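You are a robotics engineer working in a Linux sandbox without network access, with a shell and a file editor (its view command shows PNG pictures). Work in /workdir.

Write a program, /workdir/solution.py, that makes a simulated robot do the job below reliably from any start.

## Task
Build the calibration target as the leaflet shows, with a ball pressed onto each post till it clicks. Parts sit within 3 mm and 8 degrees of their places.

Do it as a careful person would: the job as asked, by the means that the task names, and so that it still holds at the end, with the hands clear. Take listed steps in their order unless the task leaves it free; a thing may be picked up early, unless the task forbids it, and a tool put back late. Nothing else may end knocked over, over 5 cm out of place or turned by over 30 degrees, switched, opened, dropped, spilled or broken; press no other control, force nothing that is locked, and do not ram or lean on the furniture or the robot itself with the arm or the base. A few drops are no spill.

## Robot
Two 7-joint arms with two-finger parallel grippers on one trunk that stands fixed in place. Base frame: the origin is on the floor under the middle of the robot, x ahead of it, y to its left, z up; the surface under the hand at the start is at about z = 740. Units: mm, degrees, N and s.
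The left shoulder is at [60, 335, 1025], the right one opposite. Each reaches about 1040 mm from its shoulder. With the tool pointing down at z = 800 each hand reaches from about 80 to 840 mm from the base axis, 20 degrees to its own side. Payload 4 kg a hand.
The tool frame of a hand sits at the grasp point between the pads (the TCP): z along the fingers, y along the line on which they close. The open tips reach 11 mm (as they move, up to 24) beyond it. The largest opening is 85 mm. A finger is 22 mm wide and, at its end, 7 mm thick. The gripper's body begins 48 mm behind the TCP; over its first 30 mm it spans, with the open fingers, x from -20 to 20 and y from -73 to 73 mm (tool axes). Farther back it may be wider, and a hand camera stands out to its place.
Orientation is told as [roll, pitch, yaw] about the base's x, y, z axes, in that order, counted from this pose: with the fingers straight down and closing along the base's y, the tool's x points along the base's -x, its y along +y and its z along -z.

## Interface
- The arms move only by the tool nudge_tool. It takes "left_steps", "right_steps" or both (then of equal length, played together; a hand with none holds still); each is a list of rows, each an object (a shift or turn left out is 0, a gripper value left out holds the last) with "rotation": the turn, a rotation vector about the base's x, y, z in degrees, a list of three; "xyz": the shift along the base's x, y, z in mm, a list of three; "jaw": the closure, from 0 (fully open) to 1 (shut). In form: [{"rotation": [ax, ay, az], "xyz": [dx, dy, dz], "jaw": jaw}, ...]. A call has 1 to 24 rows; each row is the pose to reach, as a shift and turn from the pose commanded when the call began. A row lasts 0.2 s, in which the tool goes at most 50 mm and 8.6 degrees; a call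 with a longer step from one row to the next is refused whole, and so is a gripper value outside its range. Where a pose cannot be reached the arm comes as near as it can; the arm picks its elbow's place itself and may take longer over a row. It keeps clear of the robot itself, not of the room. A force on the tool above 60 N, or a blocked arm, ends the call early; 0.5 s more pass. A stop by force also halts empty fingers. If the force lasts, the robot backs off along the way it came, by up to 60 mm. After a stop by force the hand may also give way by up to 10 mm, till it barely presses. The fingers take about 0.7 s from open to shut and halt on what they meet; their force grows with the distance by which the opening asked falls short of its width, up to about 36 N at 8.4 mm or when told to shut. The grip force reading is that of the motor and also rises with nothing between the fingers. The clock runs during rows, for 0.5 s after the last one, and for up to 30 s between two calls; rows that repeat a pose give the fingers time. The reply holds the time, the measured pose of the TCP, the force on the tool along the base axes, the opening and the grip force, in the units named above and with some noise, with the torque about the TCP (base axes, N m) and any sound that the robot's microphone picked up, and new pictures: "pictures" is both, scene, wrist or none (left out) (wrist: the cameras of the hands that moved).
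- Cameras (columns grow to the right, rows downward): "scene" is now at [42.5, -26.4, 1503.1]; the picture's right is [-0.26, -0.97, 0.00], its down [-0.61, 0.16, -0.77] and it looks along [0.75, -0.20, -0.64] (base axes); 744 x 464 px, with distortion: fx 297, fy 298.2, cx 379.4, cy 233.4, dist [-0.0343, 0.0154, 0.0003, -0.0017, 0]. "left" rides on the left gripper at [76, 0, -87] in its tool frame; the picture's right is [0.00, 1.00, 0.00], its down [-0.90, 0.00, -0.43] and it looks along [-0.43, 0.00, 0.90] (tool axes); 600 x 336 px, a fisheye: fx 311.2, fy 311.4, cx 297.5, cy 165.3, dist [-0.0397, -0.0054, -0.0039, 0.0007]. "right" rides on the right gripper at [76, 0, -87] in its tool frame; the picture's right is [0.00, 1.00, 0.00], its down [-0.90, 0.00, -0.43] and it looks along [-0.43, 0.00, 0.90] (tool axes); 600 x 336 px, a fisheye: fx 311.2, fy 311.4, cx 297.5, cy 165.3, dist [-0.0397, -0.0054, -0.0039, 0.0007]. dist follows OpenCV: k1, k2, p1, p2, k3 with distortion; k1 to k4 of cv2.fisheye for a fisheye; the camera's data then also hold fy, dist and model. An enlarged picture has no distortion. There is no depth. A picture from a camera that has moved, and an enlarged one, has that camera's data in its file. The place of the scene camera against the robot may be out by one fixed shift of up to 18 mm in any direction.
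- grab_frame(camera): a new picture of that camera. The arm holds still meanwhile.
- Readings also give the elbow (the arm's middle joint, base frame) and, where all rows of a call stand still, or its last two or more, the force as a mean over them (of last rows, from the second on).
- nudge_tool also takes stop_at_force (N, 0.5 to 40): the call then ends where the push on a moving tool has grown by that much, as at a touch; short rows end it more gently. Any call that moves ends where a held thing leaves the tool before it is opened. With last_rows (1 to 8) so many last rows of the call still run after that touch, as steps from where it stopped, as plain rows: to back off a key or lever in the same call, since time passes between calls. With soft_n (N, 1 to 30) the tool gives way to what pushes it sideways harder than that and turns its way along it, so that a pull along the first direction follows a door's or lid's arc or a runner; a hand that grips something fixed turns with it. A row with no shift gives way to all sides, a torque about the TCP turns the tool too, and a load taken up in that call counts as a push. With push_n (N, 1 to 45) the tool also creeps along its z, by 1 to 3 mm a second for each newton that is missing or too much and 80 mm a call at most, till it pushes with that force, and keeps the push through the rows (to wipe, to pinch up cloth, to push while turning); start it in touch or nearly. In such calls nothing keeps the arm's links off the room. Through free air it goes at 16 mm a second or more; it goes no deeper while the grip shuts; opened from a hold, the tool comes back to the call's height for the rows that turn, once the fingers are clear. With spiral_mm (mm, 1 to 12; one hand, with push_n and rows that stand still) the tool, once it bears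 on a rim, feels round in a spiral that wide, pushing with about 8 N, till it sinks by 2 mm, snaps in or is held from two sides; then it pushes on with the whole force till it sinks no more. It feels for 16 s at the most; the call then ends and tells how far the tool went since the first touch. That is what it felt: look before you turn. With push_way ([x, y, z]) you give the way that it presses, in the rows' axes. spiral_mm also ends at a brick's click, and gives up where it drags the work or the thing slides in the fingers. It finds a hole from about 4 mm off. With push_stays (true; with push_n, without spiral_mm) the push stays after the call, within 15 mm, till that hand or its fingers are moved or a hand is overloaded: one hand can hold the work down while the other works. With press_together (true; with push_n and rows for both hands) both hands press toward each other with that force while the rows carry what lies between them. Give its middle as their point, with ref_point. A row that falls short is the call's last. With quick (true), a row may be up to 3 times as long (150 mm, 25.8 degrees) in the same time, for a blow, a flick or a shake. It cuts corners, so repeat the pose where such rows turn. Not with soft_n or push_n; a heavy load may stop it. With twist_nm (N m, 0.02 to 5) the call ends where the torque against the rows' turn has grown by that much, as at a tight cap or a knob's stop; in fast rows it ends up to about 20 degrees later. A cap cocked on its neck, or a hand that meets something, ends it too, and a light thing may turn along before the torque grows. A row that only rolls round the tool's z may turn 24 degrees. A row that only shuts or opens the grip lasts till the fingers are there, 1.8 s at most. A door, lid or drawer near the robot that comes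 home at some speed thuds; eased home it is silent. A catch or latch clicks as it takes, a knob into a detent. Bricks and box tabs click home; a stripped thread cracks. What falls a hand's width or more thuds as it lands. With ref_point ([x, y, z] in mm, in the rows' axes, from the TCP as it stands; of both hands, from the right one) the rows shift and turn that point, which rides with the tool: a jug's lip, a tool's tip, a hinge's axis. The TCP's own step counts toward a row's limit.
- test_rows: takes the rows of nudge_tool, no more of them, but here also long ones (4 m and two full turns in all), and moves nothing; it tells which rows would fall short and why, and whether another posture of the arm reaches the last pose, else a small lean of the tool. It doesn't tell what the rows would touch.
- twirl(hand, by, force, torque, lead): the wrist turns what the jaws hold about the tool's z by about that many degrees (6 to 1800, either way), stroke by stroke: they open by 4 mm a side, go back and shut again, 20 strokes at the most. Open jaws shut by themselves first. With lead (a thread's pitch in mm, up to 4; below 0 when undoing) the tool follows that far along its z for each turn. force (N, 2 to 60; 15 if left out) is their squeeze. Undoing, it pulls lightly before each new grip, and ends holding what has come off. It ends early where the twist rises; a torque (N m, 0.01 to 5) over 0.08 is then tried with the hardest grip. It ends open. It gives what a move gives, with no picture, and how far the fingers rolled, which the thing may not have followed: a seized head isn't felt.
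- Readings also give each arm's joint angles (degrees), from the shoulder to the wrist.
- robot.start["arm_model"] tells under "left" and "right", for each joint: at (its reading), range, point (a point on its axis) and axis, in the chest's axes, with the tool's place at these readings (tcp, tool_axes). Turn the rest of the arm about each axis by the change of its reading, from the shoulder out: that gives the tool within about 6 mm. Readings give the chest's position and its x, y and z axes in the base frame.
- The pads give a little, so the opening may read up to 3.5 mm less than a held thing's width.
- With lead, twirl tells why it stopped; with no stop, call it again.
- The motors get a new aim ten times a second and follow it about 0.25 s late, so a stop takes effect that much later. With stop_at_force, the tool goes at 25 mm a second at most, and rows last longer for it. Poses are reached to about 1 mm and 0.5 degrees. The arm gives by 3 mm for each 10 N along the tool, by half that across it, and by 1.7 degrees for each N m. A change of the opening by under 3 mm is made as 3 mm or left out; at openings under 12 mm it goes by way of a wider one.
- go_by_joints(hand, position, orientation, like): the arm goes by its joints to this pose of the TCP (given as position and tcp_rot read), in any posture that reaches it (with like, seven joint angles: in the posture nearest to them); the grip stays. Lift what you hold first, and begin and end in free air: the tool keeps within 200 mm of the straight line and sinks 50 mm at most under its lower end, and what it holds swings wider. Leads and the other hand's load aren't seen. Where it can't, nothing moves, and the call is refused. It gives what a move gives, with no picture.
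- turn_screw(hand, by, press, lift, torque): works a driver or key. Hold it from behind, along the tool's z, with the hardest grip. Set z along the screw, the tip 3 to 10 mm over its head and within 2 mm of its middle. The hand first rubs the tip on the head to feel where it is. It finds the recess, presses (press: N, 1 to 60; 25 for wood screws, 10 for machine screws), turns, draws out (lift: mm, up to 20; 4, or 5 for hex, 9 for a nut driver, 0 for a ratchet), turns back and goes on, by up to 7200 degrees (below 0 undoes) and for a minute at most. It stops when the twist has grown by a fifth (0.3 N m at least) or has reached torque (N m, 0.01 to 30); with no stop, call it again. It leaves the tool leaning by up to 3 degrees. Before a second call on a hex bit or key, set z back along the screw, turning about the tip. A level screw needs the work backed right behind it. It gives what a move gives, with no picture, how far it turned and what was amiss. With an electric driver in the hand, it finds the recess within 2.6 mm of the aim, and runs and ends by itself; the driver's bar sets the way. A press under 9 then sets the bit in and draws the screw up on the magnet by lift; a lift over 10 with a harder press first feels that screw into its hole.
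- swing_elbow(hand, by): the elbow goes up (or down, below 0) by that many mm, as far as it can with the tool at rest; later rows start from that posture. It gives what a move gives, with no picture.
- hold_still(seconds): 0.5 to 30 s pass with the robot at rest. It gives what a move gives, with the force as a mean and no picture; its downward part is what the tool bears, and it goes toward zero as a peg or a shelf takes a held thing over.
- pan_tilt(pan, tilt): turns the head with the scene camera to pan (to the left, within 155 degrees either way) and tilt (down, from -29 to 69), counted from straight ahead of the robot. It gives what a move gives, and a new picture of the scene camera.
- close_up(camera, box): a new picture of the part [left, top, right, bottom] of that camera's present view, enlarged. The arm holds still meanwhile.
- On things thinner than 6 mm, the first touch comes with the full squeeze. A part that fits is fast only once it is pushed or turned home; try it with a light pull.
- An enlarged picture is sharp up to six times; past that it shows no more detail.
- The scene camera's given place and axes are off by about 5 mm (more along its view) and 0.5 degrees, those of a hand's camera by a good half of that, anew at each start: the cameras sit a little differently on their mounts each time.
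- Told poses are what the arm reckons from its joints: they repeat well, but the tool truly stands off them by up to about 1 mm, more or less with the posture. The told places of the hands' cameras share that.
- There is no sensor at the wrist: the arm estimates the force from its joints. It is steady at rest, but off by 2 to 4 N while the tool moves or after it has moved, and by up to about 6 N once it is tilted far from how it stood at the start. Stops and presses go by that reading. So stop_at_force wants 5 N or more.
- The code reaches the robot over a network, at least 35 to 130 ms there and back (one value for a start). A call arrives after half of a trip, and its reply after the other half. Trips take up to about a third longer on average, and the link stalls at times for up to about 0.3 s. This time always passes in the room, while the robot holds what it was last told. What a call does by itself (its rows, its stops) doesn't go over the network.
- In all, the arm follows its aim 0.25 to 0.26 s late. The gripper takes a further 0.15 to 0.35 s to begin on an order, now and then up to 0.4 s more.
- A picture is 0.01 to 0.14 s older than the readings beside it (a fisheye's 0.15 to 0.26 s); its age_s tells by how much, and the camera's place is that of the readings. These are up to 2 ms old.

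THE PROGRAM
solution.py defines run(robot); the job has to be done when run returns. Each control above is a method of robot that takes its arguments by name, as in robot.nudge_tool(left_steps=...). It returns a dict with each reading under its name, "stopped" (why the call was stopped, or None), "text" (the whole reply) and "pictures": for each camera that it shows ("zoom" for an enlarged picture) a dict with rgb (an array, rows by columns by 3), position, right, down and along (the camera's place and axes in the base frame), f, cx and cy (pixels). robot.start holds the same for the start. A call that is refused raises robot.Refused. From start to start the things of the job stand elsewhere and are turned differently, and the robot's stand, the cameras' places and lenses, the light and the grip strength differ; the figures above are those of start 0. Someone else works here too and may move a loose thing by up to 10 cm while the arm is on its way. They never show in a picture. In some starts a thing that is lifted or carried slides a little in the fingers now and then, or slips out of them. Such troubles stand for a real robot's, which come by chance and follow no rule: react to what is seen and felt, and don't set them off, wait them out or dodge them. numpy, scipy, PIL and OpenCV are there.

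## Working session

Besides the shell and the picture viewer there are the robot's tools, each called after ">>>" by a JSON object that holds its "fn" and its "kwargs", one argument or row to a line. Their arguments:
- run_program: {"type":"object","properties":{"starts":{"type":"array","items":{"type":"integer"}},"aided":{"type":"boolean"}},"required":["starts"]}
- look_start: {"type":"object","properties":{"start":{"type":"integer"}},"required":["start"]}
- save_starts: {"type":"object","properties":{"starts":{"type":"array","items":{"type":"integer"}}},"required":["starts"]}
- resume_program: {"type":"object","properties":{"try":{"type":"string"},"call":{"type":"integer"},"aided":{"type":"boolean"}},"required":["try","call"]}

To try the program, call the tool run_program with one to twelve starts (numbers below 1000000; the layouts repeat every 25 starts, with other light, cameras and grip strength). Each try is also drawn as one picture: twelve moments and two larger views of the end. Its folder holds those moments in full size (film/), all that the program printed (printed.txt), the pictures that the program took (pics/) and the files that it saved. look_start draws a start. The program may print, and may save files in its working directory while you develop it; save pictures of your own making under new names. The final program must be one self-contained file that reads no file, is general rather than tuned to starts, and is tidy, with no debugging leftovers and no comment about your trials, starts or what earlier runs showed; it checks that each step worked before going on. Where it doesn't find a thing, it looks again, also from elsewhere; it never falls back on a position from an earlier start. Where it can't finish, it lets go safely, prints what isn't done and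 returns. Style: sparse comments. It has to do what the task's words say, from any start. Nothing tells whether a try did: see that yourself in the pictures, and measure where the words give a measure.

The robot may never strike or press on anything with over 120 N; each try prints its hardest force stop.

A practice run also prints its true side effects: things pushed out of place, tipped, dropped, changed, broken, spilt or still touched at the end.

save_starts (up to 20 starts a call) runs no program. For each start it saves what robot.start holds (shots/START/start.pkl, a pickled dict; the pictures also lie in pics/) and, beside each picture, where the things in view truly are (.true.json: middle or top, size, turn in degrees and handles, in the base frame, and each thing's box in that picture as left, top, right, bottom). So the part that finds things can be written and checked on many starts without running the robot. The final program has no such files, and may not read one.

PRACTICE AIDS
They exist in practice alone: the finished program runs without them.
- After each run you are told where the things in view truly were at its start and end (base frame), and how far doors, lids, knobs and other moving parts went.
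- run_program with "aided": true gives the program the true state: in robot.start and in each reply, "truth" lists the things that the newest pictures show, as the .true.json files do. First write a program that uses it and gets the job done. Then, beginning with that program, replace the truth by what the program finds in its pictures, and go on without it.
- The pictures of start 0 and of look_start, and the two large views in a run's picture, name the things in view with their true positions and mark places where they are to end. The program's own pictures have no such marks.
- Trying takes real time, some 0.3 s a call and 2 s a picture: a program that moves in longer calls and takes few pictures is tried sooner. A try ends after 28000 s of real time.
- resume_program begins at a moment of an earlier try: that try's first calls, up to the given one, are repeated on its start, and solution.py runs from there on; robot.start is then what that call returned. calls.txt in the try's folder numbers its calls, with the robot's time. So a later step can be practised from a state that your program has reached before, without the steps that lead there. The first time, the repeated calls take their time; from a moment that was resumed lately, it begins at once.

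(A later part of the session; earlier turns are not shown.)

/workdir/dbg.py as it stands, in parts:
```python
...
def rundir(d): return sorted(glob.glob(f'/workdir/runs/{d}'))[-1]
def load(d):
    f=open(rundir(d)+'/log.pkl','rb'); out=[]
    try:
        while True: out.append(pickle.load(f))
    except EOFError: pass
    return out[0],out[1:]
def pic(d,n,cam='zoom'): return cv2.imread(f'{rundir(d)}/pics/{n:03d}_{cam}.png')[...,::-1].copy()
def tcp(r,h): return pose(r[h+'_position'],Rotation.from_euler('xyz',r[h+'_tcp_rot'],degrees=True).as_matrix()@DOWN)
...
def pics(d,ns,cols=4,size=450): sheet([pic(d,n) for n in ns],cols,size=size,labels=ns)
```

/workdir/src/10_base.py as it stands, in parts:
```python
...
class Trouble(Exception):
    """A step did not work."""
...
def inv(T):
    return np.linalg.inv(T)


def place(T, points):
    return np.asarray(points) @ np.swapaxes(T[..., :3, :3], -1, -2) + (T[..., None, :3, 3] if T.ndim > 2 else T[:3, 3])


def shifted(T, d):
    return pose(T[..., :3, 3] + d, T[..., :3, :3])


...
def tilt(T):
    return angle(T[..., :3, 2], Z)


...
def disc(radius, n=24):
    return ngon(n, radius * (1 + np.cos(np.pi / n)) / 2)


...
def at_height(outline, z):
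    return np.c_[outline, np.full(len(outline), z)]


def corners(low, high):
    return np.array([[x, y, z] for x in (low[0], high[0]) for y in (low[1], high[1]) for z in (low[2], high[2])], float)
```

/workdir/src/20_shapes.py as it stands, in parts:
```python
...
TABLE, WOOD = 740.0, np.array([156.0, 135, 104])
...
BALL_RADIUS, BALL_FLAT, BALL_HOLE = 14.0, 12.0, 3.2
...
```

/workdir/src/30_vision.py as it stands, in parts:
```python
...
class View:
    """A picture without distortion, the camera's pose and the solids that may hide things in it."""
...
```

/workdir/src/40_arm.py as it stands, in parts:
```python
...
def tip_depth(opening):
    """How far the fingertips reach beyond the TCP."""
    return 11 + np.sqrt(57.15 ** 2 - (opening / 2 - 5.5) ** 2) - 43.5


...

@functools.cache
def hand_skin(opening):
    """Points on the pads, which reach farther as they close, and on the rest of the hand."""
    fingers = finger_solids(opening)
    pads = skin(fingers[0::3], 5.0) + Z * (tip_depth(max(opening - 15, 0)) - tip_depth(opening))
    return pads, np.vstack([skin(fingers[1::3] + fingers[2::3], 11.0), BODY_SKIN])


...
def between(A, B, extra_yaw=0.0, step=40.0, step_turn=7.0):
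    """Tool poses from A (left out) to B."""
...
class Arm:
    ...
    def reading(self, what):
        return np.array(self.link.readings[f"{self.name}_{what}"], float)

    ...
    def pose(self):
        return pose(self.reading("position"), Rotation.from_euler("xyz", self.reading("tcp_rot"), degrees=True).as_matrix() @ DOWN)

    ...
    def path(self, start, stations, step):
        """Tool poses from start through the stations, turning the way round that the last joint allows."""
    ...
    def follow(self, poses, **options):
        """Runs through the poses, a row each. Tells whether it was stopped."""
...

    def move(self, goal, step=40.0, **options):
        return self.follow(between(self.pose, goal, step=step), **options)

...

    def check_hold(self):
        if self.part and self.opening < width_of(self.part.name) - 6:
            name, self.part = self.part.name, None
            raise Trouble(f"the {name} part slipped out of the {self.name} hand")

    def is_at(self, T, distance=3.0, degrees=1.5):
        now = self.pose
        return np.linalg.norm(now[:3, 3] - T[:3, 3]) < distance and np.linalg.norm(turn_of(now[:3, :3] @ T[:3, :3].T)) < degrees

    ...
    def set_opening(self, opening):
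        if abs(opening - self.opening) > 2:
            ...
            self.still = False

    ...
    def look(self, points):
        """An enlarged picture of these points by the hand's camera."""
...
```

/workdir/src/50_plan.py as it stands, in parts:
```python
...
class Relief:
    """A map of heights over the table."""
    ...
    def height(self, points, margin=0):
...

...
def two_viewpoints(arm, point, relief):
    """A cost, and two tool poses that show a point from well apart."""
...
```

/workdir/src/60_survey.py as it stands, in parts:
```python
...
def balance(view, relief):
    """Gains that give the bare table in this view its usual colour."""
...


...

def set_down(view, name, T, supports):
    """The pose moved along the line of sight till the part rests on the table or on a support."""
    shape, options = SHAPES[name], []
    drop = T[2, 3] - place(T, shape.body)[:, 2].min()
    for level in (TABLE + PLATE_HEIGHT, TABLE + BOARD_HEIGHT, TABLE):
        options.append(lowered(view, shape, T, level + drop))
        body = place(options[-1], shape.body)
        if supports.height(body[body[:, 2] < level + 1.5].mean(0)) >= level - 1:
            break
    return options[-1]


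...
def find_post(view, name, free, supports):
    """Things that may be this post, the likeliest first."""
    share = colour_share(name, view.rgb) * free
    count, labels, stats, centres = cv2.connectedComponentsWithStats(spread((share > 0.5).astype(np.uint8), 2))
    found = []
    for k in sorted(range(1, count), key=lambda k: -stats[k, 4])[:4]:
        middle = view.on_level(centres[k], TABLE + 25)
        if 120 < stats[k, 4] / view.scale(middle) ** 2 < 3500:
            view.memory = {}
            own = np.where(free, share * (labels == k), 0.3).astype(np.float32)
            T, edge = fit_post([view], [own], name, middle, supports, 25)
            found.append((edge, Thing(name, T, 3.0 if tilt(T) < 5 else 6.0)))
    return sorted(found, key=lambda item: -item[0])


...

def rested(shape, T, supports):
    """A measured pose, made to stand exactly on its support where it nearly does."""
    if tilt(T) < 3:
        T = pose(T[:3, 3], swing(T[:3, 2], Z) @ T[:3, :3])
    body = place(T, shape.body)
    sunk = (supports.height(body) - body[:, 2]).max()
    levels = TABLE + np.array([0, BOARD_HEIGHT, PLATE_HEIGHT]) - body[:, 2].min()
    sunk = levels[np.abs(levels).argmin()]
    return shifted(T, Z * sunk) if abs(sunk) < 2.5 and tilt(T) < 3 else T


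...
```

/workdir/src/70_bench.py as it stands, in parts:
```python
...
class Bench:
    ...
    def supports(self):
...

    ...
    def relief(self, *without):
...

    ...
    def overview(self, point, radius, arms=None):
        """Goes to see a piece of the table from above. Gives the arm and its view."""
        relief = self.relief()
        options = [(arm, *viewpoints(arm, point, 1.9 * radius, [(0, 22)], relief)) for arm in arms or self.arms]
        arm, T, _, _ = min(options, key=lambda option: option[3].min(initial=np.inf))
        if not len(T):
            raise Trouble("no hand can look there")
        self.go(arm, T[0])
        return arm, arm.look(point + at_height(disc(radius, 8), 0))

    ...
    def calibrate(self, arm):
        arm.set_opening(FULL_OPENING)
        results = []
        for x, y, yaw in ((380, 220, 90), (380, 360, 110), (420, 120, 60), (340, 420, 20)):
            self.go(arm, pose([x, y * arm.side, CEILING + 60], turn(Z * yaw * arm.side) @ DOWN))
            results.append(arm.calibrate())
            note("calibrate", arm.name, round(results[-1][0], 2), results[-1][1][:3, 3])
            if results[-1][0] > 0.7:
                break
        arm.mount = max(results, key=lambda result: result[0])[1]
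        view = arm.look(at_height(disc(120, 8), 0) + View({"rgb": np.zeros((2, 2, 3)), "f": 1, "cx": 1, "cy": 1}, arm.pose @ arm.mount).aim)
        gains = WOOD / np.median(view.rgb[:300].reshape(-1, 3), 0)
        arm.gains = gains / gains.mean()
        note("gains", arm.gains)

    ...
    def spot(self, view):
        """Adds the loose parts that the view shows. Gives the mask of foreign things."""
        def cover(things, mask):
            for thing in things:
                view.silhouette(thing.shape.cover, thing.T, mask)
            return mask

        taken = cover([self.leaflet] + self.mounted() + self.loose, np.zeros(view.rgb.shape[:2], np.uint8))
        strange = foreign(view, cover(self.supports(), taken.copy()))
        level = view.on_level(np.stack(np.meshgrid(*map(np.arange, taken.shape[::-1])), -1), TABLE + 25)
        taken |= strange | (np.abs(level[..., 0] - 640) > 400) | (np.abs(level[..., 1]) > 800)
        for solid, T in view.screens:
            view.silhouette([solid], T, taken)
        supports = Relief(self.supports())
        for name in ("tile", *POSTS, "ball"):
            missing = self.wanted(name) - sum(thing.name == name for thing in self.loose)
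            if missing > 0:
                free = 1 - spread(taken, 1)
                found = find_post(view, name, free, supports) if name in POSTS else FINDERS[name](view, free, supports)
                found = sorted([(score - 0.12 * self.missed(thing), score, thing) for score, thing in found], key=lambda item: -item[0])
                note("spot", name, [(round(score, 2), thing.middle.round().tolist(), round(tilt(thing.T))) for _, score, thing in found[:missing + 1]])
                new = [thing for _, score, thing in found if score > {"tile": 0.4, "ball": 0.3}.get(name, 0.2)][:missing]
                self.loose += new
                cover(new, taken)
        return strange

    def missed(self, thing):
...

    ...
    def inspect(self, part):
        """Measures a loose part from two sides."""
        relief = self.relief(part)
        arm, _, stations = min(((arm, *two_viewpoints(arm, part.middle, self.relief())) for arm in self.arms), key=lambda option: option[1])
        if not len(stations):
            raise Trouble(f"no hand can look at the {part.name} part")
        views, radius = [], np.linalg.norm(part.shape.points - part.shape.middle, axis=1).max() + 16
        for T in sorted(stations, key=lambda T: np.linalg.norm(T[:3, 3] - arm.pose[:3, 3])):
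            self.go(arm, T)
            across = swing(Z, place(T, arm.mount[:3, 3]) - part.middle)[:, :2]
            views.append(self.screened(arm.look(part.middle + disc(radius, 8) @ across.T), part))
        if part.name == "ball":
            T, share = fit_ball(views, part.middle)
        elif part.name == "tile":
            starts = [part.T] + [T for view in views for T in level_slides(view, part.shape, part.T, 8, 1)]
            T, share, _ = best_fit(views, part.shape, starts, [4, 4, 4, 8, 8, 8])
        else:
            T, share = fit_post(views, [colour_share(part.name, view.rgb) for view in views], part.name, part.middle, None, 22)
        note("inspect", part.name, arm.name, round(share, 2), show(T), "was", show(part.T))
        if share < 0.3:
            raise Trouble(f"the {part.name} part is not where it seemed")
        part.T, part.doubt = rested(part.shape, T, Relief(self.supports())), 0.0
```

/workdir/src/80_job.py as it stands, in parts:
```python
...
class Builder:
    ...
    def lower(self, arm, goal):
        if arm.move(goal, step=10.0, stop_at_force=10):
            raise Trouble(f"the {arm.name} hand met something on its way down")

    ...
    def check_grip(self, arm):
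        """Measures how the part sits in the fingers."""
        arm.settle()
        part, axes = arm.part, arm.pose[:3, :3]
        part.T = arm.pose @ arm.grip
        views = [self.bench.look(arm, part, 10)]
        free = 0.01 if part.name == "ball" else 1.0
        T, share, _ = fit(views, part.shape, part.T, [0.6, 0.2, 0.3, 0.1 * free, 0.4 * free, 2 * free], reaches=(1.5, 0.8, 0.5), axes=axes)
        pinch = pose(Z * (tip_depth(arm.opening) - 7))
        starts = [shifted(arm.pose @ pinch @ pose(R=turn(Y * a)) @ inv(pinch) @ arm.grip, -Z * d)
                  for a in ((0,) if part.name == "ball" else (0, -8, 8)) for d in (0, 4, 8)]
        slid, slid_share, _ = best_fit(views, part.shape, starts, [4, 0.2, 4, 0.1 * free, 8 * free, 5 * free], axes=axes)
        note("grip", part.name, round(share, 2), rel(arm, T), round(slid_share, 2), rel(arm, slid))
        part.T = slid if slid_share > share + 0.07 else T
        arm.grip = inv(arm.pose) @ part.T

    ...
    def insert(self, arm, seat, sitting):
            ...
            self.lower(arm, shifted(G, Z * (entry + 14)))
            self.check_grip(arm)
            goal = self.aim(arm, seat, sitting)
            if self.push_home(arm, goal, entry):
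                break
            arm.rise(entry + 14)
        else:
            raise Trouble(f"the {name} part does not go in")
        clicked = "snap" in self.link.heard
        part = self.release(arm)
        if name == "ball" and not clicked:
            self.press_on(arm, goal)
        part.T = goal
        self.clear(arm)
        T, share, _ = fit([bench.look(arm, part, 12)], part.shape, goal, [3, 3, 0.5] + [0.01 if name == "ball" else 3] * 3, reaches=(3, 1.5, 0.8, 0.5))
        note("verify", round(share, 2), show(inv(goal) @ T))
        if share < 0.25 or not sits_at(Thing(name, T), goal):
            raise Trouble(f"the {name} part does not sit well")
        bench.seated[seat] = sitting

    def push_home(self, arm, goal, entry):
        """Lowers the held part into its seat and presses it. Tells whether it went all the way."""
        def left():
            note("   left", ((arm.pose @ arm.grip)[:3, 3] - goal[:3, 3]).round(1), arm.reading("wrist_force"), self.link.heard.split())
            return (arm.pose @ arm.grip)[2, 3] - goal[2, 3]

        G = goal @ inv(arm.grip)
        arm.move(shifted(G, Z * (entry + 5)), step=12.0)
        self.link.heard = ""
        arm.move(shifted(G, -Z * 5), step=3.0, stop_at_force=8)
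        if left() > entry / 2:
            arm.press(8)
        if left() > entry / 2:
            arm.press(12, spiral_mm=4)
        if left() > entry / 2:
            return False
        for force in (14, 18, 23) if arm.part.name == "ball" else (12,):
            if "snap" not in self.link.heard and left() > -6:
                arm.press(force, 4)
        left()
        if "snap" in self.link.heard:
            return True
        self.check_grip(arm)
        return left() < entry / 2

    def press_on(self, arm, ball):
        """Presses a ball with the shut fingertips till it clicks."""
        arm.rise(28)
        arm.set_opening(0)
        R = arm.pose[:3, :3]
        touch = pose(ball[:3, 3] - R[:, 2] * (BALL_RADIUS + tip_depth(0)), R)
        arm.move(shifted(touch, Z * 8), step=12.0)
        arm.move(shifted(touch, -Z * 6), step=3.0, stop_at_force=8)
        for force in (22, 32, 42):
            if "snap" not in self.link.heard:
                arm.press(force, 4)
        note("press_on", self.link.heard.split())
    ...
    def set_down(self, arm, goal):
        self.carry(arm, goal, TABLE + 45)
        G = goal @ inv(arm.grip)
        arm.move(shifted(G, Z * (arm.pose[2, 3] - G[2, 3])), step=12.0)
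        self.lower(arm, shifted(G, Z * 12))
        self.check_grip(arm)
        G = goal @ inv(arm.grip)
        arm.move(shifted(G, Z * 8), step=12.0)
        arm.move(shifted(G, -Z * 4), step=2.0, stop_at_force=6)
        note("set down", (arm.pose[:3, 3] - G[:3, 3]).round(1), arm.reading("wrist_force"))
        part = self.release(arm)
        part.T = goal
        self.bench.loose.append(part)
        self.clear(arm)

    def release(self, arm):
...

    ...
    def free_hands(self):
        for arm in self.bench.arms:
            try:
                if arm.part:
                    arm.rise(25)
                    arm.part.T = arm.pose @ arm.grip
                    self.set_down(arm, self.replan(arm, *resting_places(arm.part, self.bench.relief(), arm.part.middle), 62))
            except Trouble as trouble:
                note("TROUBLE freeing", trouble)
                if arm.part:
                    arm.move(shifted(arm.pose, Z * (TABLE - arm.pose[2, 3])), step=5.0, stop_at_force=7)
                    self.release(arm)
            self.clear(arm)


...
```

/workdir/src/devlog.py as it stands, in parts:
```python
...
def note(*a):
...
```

```bash
cd /workdir && python3 - <<'E'
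def sub(p,*pairs):
    s=open(p).read()
    for a,b in zip(pairs[::2],pairs[1::2]):
        assert a in s,(p,a)
        s=s.replace(a,b,1)
    open(p,'w').write(s)
open('/workdir/ed.py','w').write('''def sub(p,*pairs):
    p='/workdir/src/'+p; s=open(p).read()
    for a,b in zip(pairs[::2],pairs[1::2]):
        assert a in s,(p,a)
        s=s.replace(a,b,1)
    open(p,'w').write(s)
def cut(p,a,b,new):
    p='/workdir/src/'+p; s=open(p).read(); i=s.index(a); j=s.index(b,i) if b else len(s)
    open(p,'w').write(s[:i]+new+s[j:])
''')
exec(open('ed.py').read())
cut('40_arm.py','    def move(self','    def check_hold','''    def move(self, goal, step=40.0):
        for _ in range(3):
            if self.follow(between(self.pose, goal, step=step)):
                raise Trouble(f"the {self.name} hand was stopped")
            if self.is_at(goal, 2.0):
                return

    def feel(self, goal, step, force):
        """Goes gently toward a pose. Tells whether it met something."""
        return self.follow(between(self.pose, goal, step=step), stop_at_force=force)

    def rise(self, by):
        self.move(shifted(self.pose, Z * by), step=12.0)

    def press(self, force, rows=6, **options):
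        self.follow([self.pose] * rows, push_n=force, push_way=[0, 0, -1], **options)

''')
sub('70_bench.py','''        view = arm.look(at_height(disc(120, 8), 0) + View({"rgb": np.zeros((2, 2, 3)), "f": 1, "cx": 1, "cy": 1}, arm.pose @ arm.mount).aim)
        gains = WOOD / np.median(view.rgb[:300].reshape(-1, 3), 0)
''','''        gains = balance(arm.look(place(arm.pose, corners([-50, -70, 150], [70, 70, 150]))), self.relief())
''',
'''                found = sorted([(score - 0.12 * self.missed(thing), score, thing) for score, thing in found], key=lambda item: -item[0])
''','''                found = [(score - 0.12 * self.missed(thing), score, thing) for score, thing in found
                         if free[cover([thing], np.zeros_like(free)) > 0].sum() > 0.4 * cover([thing], np.zeros_like(free)).sum()]
                found.sort(key=lambda item: -item[0])
''',
'''        relief = self.relief(part)
        arm, _, stations = min(((arm, *two_viewpoints(arm, part.middle, self.relief()))''','''        relief = self.relief()
        arm, _, stations = min(((arm, *two_viewpoints(arm, part.middle, relief))''')
sub('60_survey.py','3.0 if tilt(T) < 5 else 6.0','5.0 if tilt(T) < 5 else 7.0','''    sunk = (supports.height(body) - body[:, 2]).max()
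''','','def rested(shape, T, supports):','def rested(shape, T):')
sub('70_bench.py','rested(part.shape, T, Relief(self.supports()))','rested(part.shape, T)')
sub('80_job.py','if arm.move(goal, step=10.0, stop_at_force=10):','if arm.feel(goal, 10.0, 10):',
'arm.move(shifted(G, -Z * 4), step=2.0, stop_at_force=6)','arm.feel(shifted(G, -Z * 4), 2.0, 6)',
'arm.move(shifted(arm.pose, Z * (TABLE - arm.pose[2, 3])), step=5.0, stop_at_force=7)','arm.feel(shifted(arm.pose, Z * (TABLE - arm.pose[2, 3])), 5.0, 7)',
'[0.6, 0.2, 0.3, 0.1 * free','[0.8, 0.2, 0.15, 0.1 * free',
'slid_share > share + 0.07','slid_share > share + (0.2 if part.name == "ball" else 0.07)',
'''        clicked = "snap" in self.link.heard
        part = self.release(arm)
        if name == "ball" and not clicked:
''','''        part = self.release(arm)
        if name == "ball" and "snap" not in self.link.heard:
''')
cut('80_job.py','    def push_home','    def set_down','''    def push_home(self, arm, goal, entry):
        """Lowers the held part into its seat and presses it. Tells whether it went in."""
        def stuck():
            note("   left", ((arm.pose @ arm.grip)[:3, 3] - goal[:3, 3]).round(1), arm.reading("wrist_force"), self.link.heard.split())
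            return (arm.pose @ arm.grip)[2, 3] - goal[2, 3] > entry / 2

        G = goal @ inv(arm.grip)
        arm.move(shifted(G, Z * (entry + 5)), step=12.0)
        self.link.heard = ""
        arm.feel(shifted(G, -Z * 5), 3.0, 8)
        arm.press(11, 8)
        if stuck():
            arm.press(11, spiral_mm=3)
        if stuck():
            return False
        self.check_grip(arm)
        return not stuck()

    def press_on(self, arm, ball):
        """Presses a ball with the shut fingertips till it clicks."""
        R = arm.pose[:3, :3]
        toe = np.array([np.clip(-50 * R[2, 0], -5, 5), 0, tip_depth(0) - 6])
        touch = pose(ball[:3, 3] + Z * (BALL_RADIUS + 6) - R @ toe, R)
        arm.rise(touch[2, 3] + 10 - arm.pose[2, 3])
        arm.set_opening(0)
        arm.move(shifted(touch, Z * 6), step=12.0)
        arm.feel(shifted(touch, -Z * 6), 3.0, 8)
        note("touch", (arm.pose[:3, 3] - touch[:3, 3]).round(1), arm.opening)
        for force in (24, 32, 42):
            if "snap" not in self.link.heard:
                arm.press(force)
                note("press_on", force, (arm.pose[:3, 3] - touch[:3, 3]).round(1), arm.reading("wrist_force"), self.link.heard.split())
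        if "snap" not in self.link.heard:
            print("A ball gave no click, though it was pressed hard.")

''')
s=open('dbg.py').read()
s=s.replace('''def pic(d,n,cam='zoom'): return cv2.imread(f'{rundir(d)}/pics/{n:03d}_{cam}.png')[...,::-1].copy()''','''@functools.cache
def picmap(d):
    ns=[n for n,c in enumerate(load(d)[1],1) if not isinstance(c[2],str) and c[2].get('pictures')]
    fs=sorted([f for f in glob.glob(rundir(d)+'/pics/*.png') if not os.path.basename(f).startswith('000')],key=lambda f:int(os.path.basename(f).split('_')[0]))
    if len(ns)!=len(fs): print('picture count differs',len(ns),len(fs))
    return dict(zip(ns,fs))
def pic(d,n,cam='zoom'): return cv2.imread(picmap(d)[n])[...,::-1].copy()''')
open('dbg.py','w').write(s)
E
./mk.sh; python3 - <<'E'
exec(open('/workdir/dbg.py').read())
pics('011_start7',[266,269,291,293,305,352,361,371],4,400)
E
```

```text
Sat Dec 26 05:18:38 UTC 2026
```

View /workdir/pics/m.png

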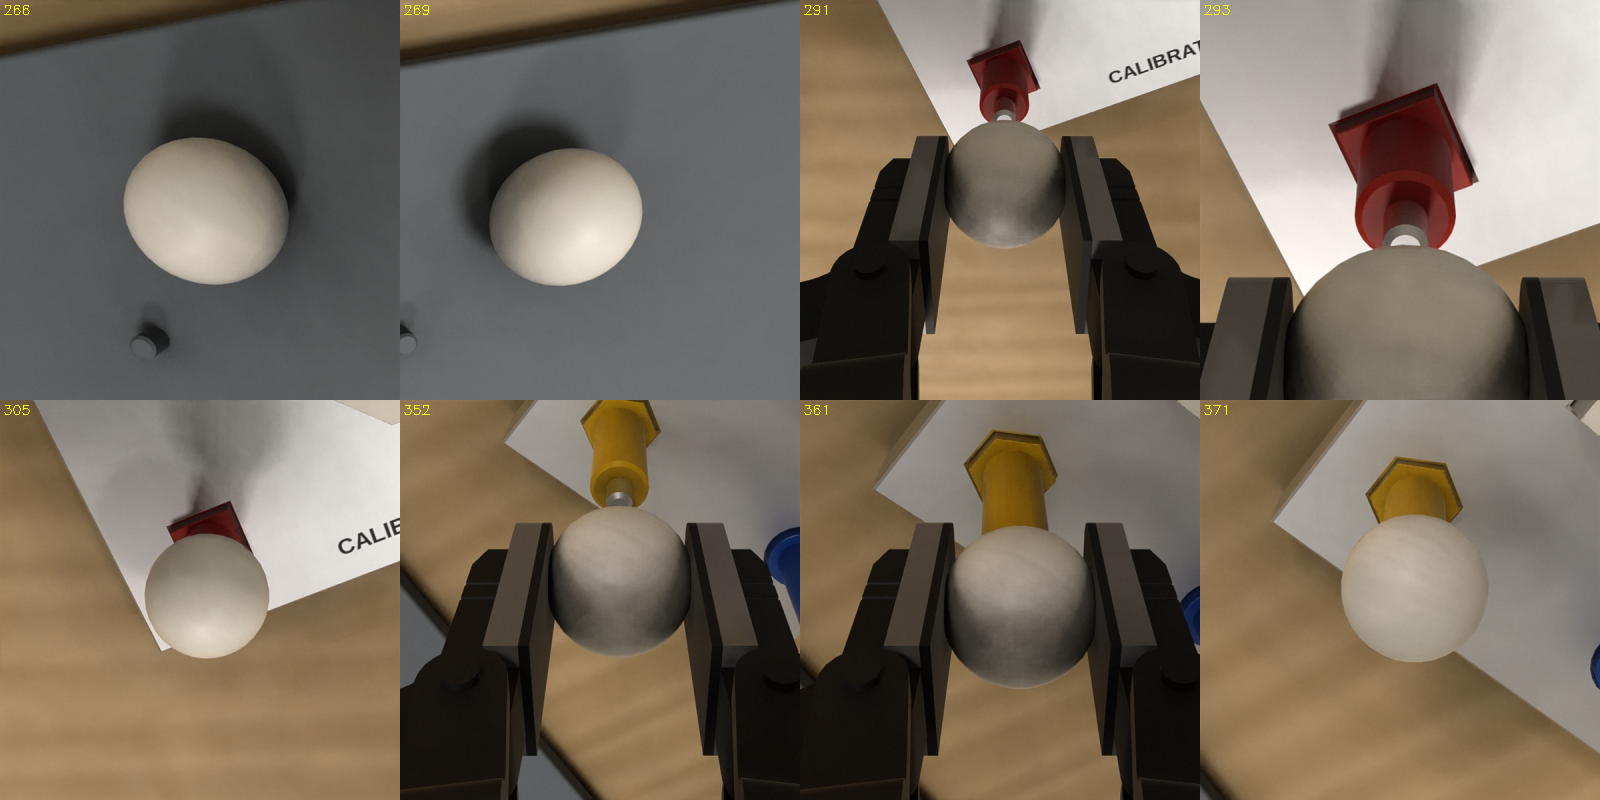

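```bash
cd /workdir && cat mk.sh && wc -l src/*.py && cat src/10_base.py src/20_shapes.py
```

```text
#!/bin/bash
cd /workdir
if [ "$1" = final ]; then cat src/[1-8]*.py > solution.py; else f=""; for a in "$@"; do f="$f src/$a.py"; done; cat src/[1-8]*.py $f src/devlog.py > solution.py; fi
python3 -c "import runpy;runpy.run_path('solution.py')" && date
   111 src/10_base.py
   183 src/20_shapes.py
   224 src/30_vision.py
   262 src/40_arm.py
   240 src/50_plan.py
   317 src/60_survey.py
   261 src/70_bench.py
   277 src/80_job.py
    32 src/devlog.py
    22 src/e1.py
    23 src/e2.py
    50 src/e3.py
    44 src/x0.py
    25 src/xlib.py
  2071 total
"""Builds the calibration target: tile, four posts, then a ball pressed onto each post."""
import functools
import itertools

import cv2
import numpy as np
from scipy.spatial import ConvexHull
from scipy.spatial.transform import Rotation

# ---------------------------------------------------------------- geometry

X, Y, Z = np.eye(3)
DOWN = np.diag([-1.0, 1.0, -1.0])
HANDS = ("left", "right")


class Trouble(Exception):
    """A step did not work."""


def unit(v):
    return v / (np.linalg.norm(v, axis=-1, keepdims=True) + 1e-12)


def turn(vector):
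    return Rotation.from_rotvec(np.array(vector, float), degrees=True).as_matrix()


def turn_of(R):
    return Rotation.from_matrix(R).as_rotvec(degrees=True)


def angle(a, b):
    return np.degrees(np.arccos(np.clip(np.sum(unit(a) * unit(b), -1), -1, 1)))


def swing(a, b):
    """The shortest rotation that takes direction a to b."""
    axis = np.cross(a, b)
    return turn(unit(axis if np.linalg.norm(axis) > 1e-9 else np.cross(a, [0.6, 0.8, 0])) * angle(a, b))


def wrap(degrees, period=360.0):
    return (degrees + period / 2) % period - period / 2


def pose(p=(0, 0, 0), R=None):
    p, R = np.asarray(p, float), np.eye(3) if R is None else R
    T = np.zeros(np.broadcast_shapes(p.shape[:-1], R.shape[:-2]) + (4, 4))
    T[..., :3, :3], T[..., :3, 3], T[..., 3, 3] = R, p, 1
    return T


def inv(T):
    return np.linalg.inv(T)


def place(T, points):
    return np.asarray(points) @ np.swapaxes(T[..., :3, :3], -1, -2) + (T[..., None, :3, 3] if T.ndim > 2 else T[:3, 3])


def shifted(T, d):
    return pose(T[..., :3, 3] + d, T[..., :3, :3])


def heading(T):
    return np.degrees(np.arctan2(T[1, 0], T[0, 0]))


def tilt(T):
    return angle(T[..., :3, 2], Z)


def turned(T, angles):
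    return [T @ pose(R=turn(Z * a)) for a in angles]


def leaning(tilts, step):
    """Upright, and tipped by these angles in all directions about a level y axis."""
    return [np.eye(3)] + [turn(Z * way) @ turn(Y * t) for t in tilts for way in range(0, 360, step)]


def ngon(n, inradius, first=0.0):
    a = np.radians(first + 360.0 * np.arange(n) / n)
    return inradius / np.cos(np.pi / n) * np.c_[np.cos(a), np.sin(a)]


def disc(radius, n=24):
    return ngon(n, radius * (1 + np.cos(np.pi / n)) / 2)


def rectangle(length, width):
    return np.array([[1, 1], [-1, 1], [-1, -1], [1, -1]]) * [length / 2, width / 2]


def grown(outline, by):
    """A convex, anticlockwise outline with its sides moved outward."""
    along = unit(np.roll(outline, -1, 0) - outline)
    a = np.c_[along[:, 1], -along[:, 0]]
    b = np.roll(a, 1, 0)
    return outline + by * (a + b) / (1 + np.sum(a * b, 1))[:, None]


def at_height(outline, z):
    return np.c_[outline, np.full(len(outline), z)]


def corners(low, high):
    return np.array([[x, y, z] for x in (low[0], high[0]) for y in (low[1], high[1]) for z in (low[2], high[2])], float)


# ---------------------------------------------------------------- shapes of the things

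TABLE, WOOD = 740.0, np.array([156.0, 135, 104])
PLATE_SIZE, PLATE_HEIGHT = (176.0, 120.0), 22.0
SOCKET_DEPTH, POCKET_DEPTH = 12.0, 6.0
FOOT_HEIGHT, SHAFT_RADIUS, PIN_RADIUS, PIN_LENGTH = 15.0, 7.0, 3.0, 8.0
TILE_OUTLINE = np.array([[22.0, 22], [-22, 22], [-22, -10], [-10, -22], [22, -22]])
TILE_HEIGHT, SQUARE = 18.0, 9.0
BLACK_SQUARES = SQUARE * (np.array([[1, 3], [3, 3], [0, 2], [2, 2], [1, 1], [3, 1], [2, 0]]) - 1.5)
BALL_RADIUS, BALL_FLAT, BALL_HOLE = 14.0, 12.0, 3.2
BOARD_SIZE, BOARD_HEIGHT = 220.0, 9.0
RIM = 1.0
BOARDS = ("post board", "ball board")
# Length, outline of the foot, its symmetry in degrees and the socket's place on the plate.
POSTS = {
    "blue": (90.0, disc(10.0), 15.0, (62.0, 36.0)),
    "green": (74.0, ngon(3, 7.0), 120.0, (-62.0, 36.0)),
    "yellow": (58.0, ngon(6, 9.24), 60.0, (62.0, -36.0)),
    "red": (42.0, ngon(4, 8.0, 45), 90.0, (-62.0, -36.0)),
}


def width_of(name):
    """How wide a part is where it is gripped."""
    return {"ball": 2 * BALL_RADIUS, "tile": 44.0}.get(name, 2 * SHAFT_RADIUS)


def strokes(starts, ends, spacing):
    """Points along line segments, with the index of their segment."""
    counts = np.maximum(1, np.round(np.linalg.norm(ends - starts, axis=1) / spacing)).astype(int)
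    index = np.repeat(np.arange(len(starts)), counts)
    share = np.concatenate([(np.arange(n) + 0.5) / n for n in counts])
    return starts[index] + share[:, None] * (ends - starts)[index], index


class Solid:
    """A convex body."""

    def __init__(self, points, spacing=None):
        hull = ConvexHull(points)
        self.points, self.middle = points, points.mean(0)
        self.planes = np.unique(hull.equations.round(6), axis=0)
        if spacing:
            normal = hull.equations[:, :3]
            rows = [(*np.delete(hull.simplices[i], k), i, j) for i, near in enumerate(hull.neighbors)
                    for k, j in enumerate(near) if i < j and normal[i] @ normal[j] < 0.9999]
            a, b, i, j = np.array(rows).T
            self.samples, k = strokes(points[a], points[b], spacing)
            self.along = unit(points[b] - points[a])[k]
            self.faces = np.stack([normal[i][k], normal[j][k]])

    def crossed(self, eye, points):
        """Where the rays from eye (0) through the points (1) enter the body; inf if they miss."""
        slope = (points - eye) @ self.planes[:, :3].T
        t = -(self.planes[:, :3] @ eye + self.planes[:, 3]) / np.where(np.abs(slope) < 1e-9, 1e-9, slope)
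        enter = np.where(slope < -1e-9, t, 0).max(1)
        return np.where(enter < np.where(slope < -1e-9, np.inf, t).min(1), enter, np.inf)


def prism(outline, low, high, spacing=None, bevel_low=0.0, bevel_high=0.0):
    rings = [at_height(outline, low + bevel_low), at_height(outline, high - bevel_high)]
    rings += [at_height(grown(outline, -b), z) for b, z in ((bevel_low, low), (bevel_high, high)) if b]
    return Solid(np.vstack(rings), spacing)


# Kinds of edge: any step in colour, the outline of a coloured body, the first step beyond a plain face, dark to light.
PLAIN, COLOURED, FACE, DARK = range(4)


def drawn(outline, z, spacing, kind, hole=False):
    """Edge samples round a level outline: points, tangents, ways outward and kinds."""
    ring = at_height(outline, z)
    points, k = strokes(ring, np.roll(ring, -1, 0), spacing)
    along = unit(np.roll(ring, -1, 0) - ring)[k]
    return points, along, np.cross(along, Z) * (-1 if hole else 1), np.full(len(points), kind)


def joined(parts):
    return tuple(np.concatenate(column) for column in zip(*parts))


class Shape:
    """A thing made of convex solids, with lines on its top face."""

    def __init__(self, name, solids, cover, lines=None, coloured=0, middle=None):
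        self.name, self.solids, self.cover, self.lines, self.coloured = name, solids, cover, lines, coloured
        self.points = np.vstack([s.points for s in cover])
        self.body = np.vstack([s.points for s in solids or cover])
        self.middle = (self.points.min(0) + self.points.max(0)) / 2 if middle is None else middle

    def edges(self, eye):
        found = [self.lines] if self.lines and eye[2] > self.lines[0][0, 2] else []
        for n, solid in enumerate(self.solids):
            facing = np.sum(solid.faces * (eye - solid.samples), -1) > 0
            outline = facing[0] != facing[1]
            keep = outline | (facing.all(0) & (np.sum(solid.faces[0] * solid.faces[1], -1) < 0.8))
            points, along, outline = solid.samples[keep], solid.along[keep], outline[keep]
            seen = np.ones(len(points), bool)
            for m, other in enumerate(self.solids):
                if m != n:
                    t = other.crossed(eye, points)
                    seen &= t > 1 - 1e-4
                    outline &= np.isinf(t) | (m >= self.coloured)
            kind = np.where(outline & (n < self.coloured), COLOURED, PLAIN)
            found.append((points[seen], along[seen], unit(points - solid.middle)[seen], kind[seen]))
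        return joined(found)


class BallShape(Shape):
    """Its origin is the sphere's centre; the flat and the hole face along -z."""

    def __init__(self):
        levels = np.linspace(-BALL_FLAT, BALL_RADIUS - 0.3, 7)
        skin = np.vstack([at_height(ngon(10, np.sqrt(BALL_RADIUS ** 2 - z * z)), z) for z in levels])
        super().__init__("ball", [], [Solid(skin)], middle=np.zeros(3))

    def edges(self, eye):
        radius = BALL_RADIUS - 0.04
        near = radius / np.linalg.norm(eye)
        out = unit(at_height(disc(1, 90), 0)) @ swing(Z, eye).T
        points = radius * (near * unit(eye) + np.sqrt(1 - near ** 2) * out)
        keep = points[:, 2] > -BALL_FLAT
        return points[keep], np.cross(out, unit(eye))[keep], out[keep], np.full(keep.sum(), PLAIN)


def post_shape(name):
    length, foot = POSTS[name][:2]
    top = length - PIN_LENGTH
    solids = [prism(foot, 0, FOOT_HEIGHT, 0.8, bevel_low=0.7),
              prism(disc(SHAFT_RADIUS), FOOT_HEIGHT, top, 1.5, bevel_high=1.0),
              prism(disc(PIN_RADIUS, 16), top, length, 1.0, bevel_high=1.0)]
    cover = [prism(grown(foot if len(foot) < 8 else ngon(10, 10.0), 0.4), 0, FOOT_HEIGHT + 0.4),
             prism(ngon(10, SHAFT_RADIUS + 0.3), FOOT_HEIGHT, top + 0.4), prism(ngon(8, PIN_RADIUS + 0.3), top, length + 0.4)]
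    return Shape(name, solids, cover, coloured=2, middle=Z * length / 2)


def tile_shape():
    squares = [drawn(rectangle(SQUARE, SQUARE) + c, TILE_HEIGHT, 2.25, DARK) for c in BLACK_SQUARES]
    return Shape("tile", [prism(TILE_OUTLINE, 0, TILE_HEIGHT, 3.0)],
                 [prism(grown(TILE_OUTLINE, 0.4), 0, TILE_HEIGHT + 0.4)], joined(squares))


def plate_shape():
    """Its origin is the middle of its top face."""
    lines = [drawn(grown(rectangle(*PLATE_SIZE), -0.8), 0, 4.0, FACE), drawn(grown(TILE_OUTLINE, RIM), 0, 2.5, FACE, True)]
    lines += [drawn(grown(foot, RIM) + socket, 0, 1.5, FACE, True) for _, foot, _, socket in POSTS.values()]
    return Shape("plate", [], [prism(rectangle(*PLATE_SIZE), -PLATE_HEIGHT, 0)], joined(lines))


def board_shape(name, radii, height, spots):
    """A board with a label, and with rings or pegs on it."""
    slab = prism(rectangle(BOARD_SIZE, BOARD_SIZE), 0, BOARD_HEIGHT, 8.0)
    lines = [drawn(rectangle(92, 10) - [0, 101], BOARD_HEIGHT, 5.0, DARK, True)]
    lines += [drawn(disc(r, 16) + spot, BOARD_HEIGHT + height, 7.0, PLAIN) for r, spot in zip(radii, spots) if r > 5]
    bumps = [prism(ngon(12, r) + spot, 0, BOARD_HEIGHT + height) for r, spot in zip(radii, spots)]
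    return Shape(name, [slab], [slab] + bumps, joined(lines))


def leaflet_shape(half=210.0, back=145.0, high=266.5, stand=192.0):
    """Its origin is under the middle of its lower edge; it leans back along y, on a stand."""
    card = np.array([[-half, 0, 2], [half, 0, 2], [half, back, high], [-half, back, high]])
    points, k = strokes(card, np.roll(card, -1, 0), 8.0)
    lines = points, unit(np.roll(card, -1, 0) - card)[k], np.array([Z, -X, -Z, X])[k], np.full(len(k), DARK)
    return Shape("leaflet", [], [Solid(np.vstack([card, corners([-half, 0, 0], [half, stand, 1])]))], lines)


def pads_shape(half=42.5, tip=11.5, rounding=6.0, rubber=1.3, length=37.5, side=11.0):
    """The edges of the open finger pads that the hand's camera sees, in the tool's frame turned upward."""
    heel, straight = tip - length, tip - rounding - 1
    x, z = np.array([side, tip]) + rounding * (unit(np.array([87.0 + tip, 76 - side])) - 1)
    edges = [([-side, half, heel + 1], [-side, half, straight], -Y), ([-4, half, tip], [4, half, tip], -Y),
             ([x, half + 0.7, z], [x, half + 7, z], Z), ([side, half + rubber, heel + 1], [side, half + rubber, straight], Y),
             ([side, half + 2, heel], [side, half + 7, heel], Z), ([-side, half + 0.3, heel], [-side, half + 3, heel], -Z)]
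    a, b, out = (np.vstack([np.array(column) * [1, s, 1] @ DOWN for s in (1, -1)]) for column in zip(*edges))
    points, k = strokes(a, b, 0.6)
    return Shape("pads", [], [Solid(points)], (points, unit(b - a)[k], out[k], np.full(len(points), DARK)))


SHAPES = {s.name: s for s in [plate_shape(), tile_shape(), BallShape(), pads_shape(), *map(post_shape, POSTS),
                              board_shape("post board", (15.5, 19, 16.5, 16), 8.0, rectangle(100, 95) + [0, 2.5]),
                              board_shape("ball board", (3, 3, 3, 3), 6.0, rectangle(60, 95) + [-40, 2.5]), leaflet_shape()]}
```

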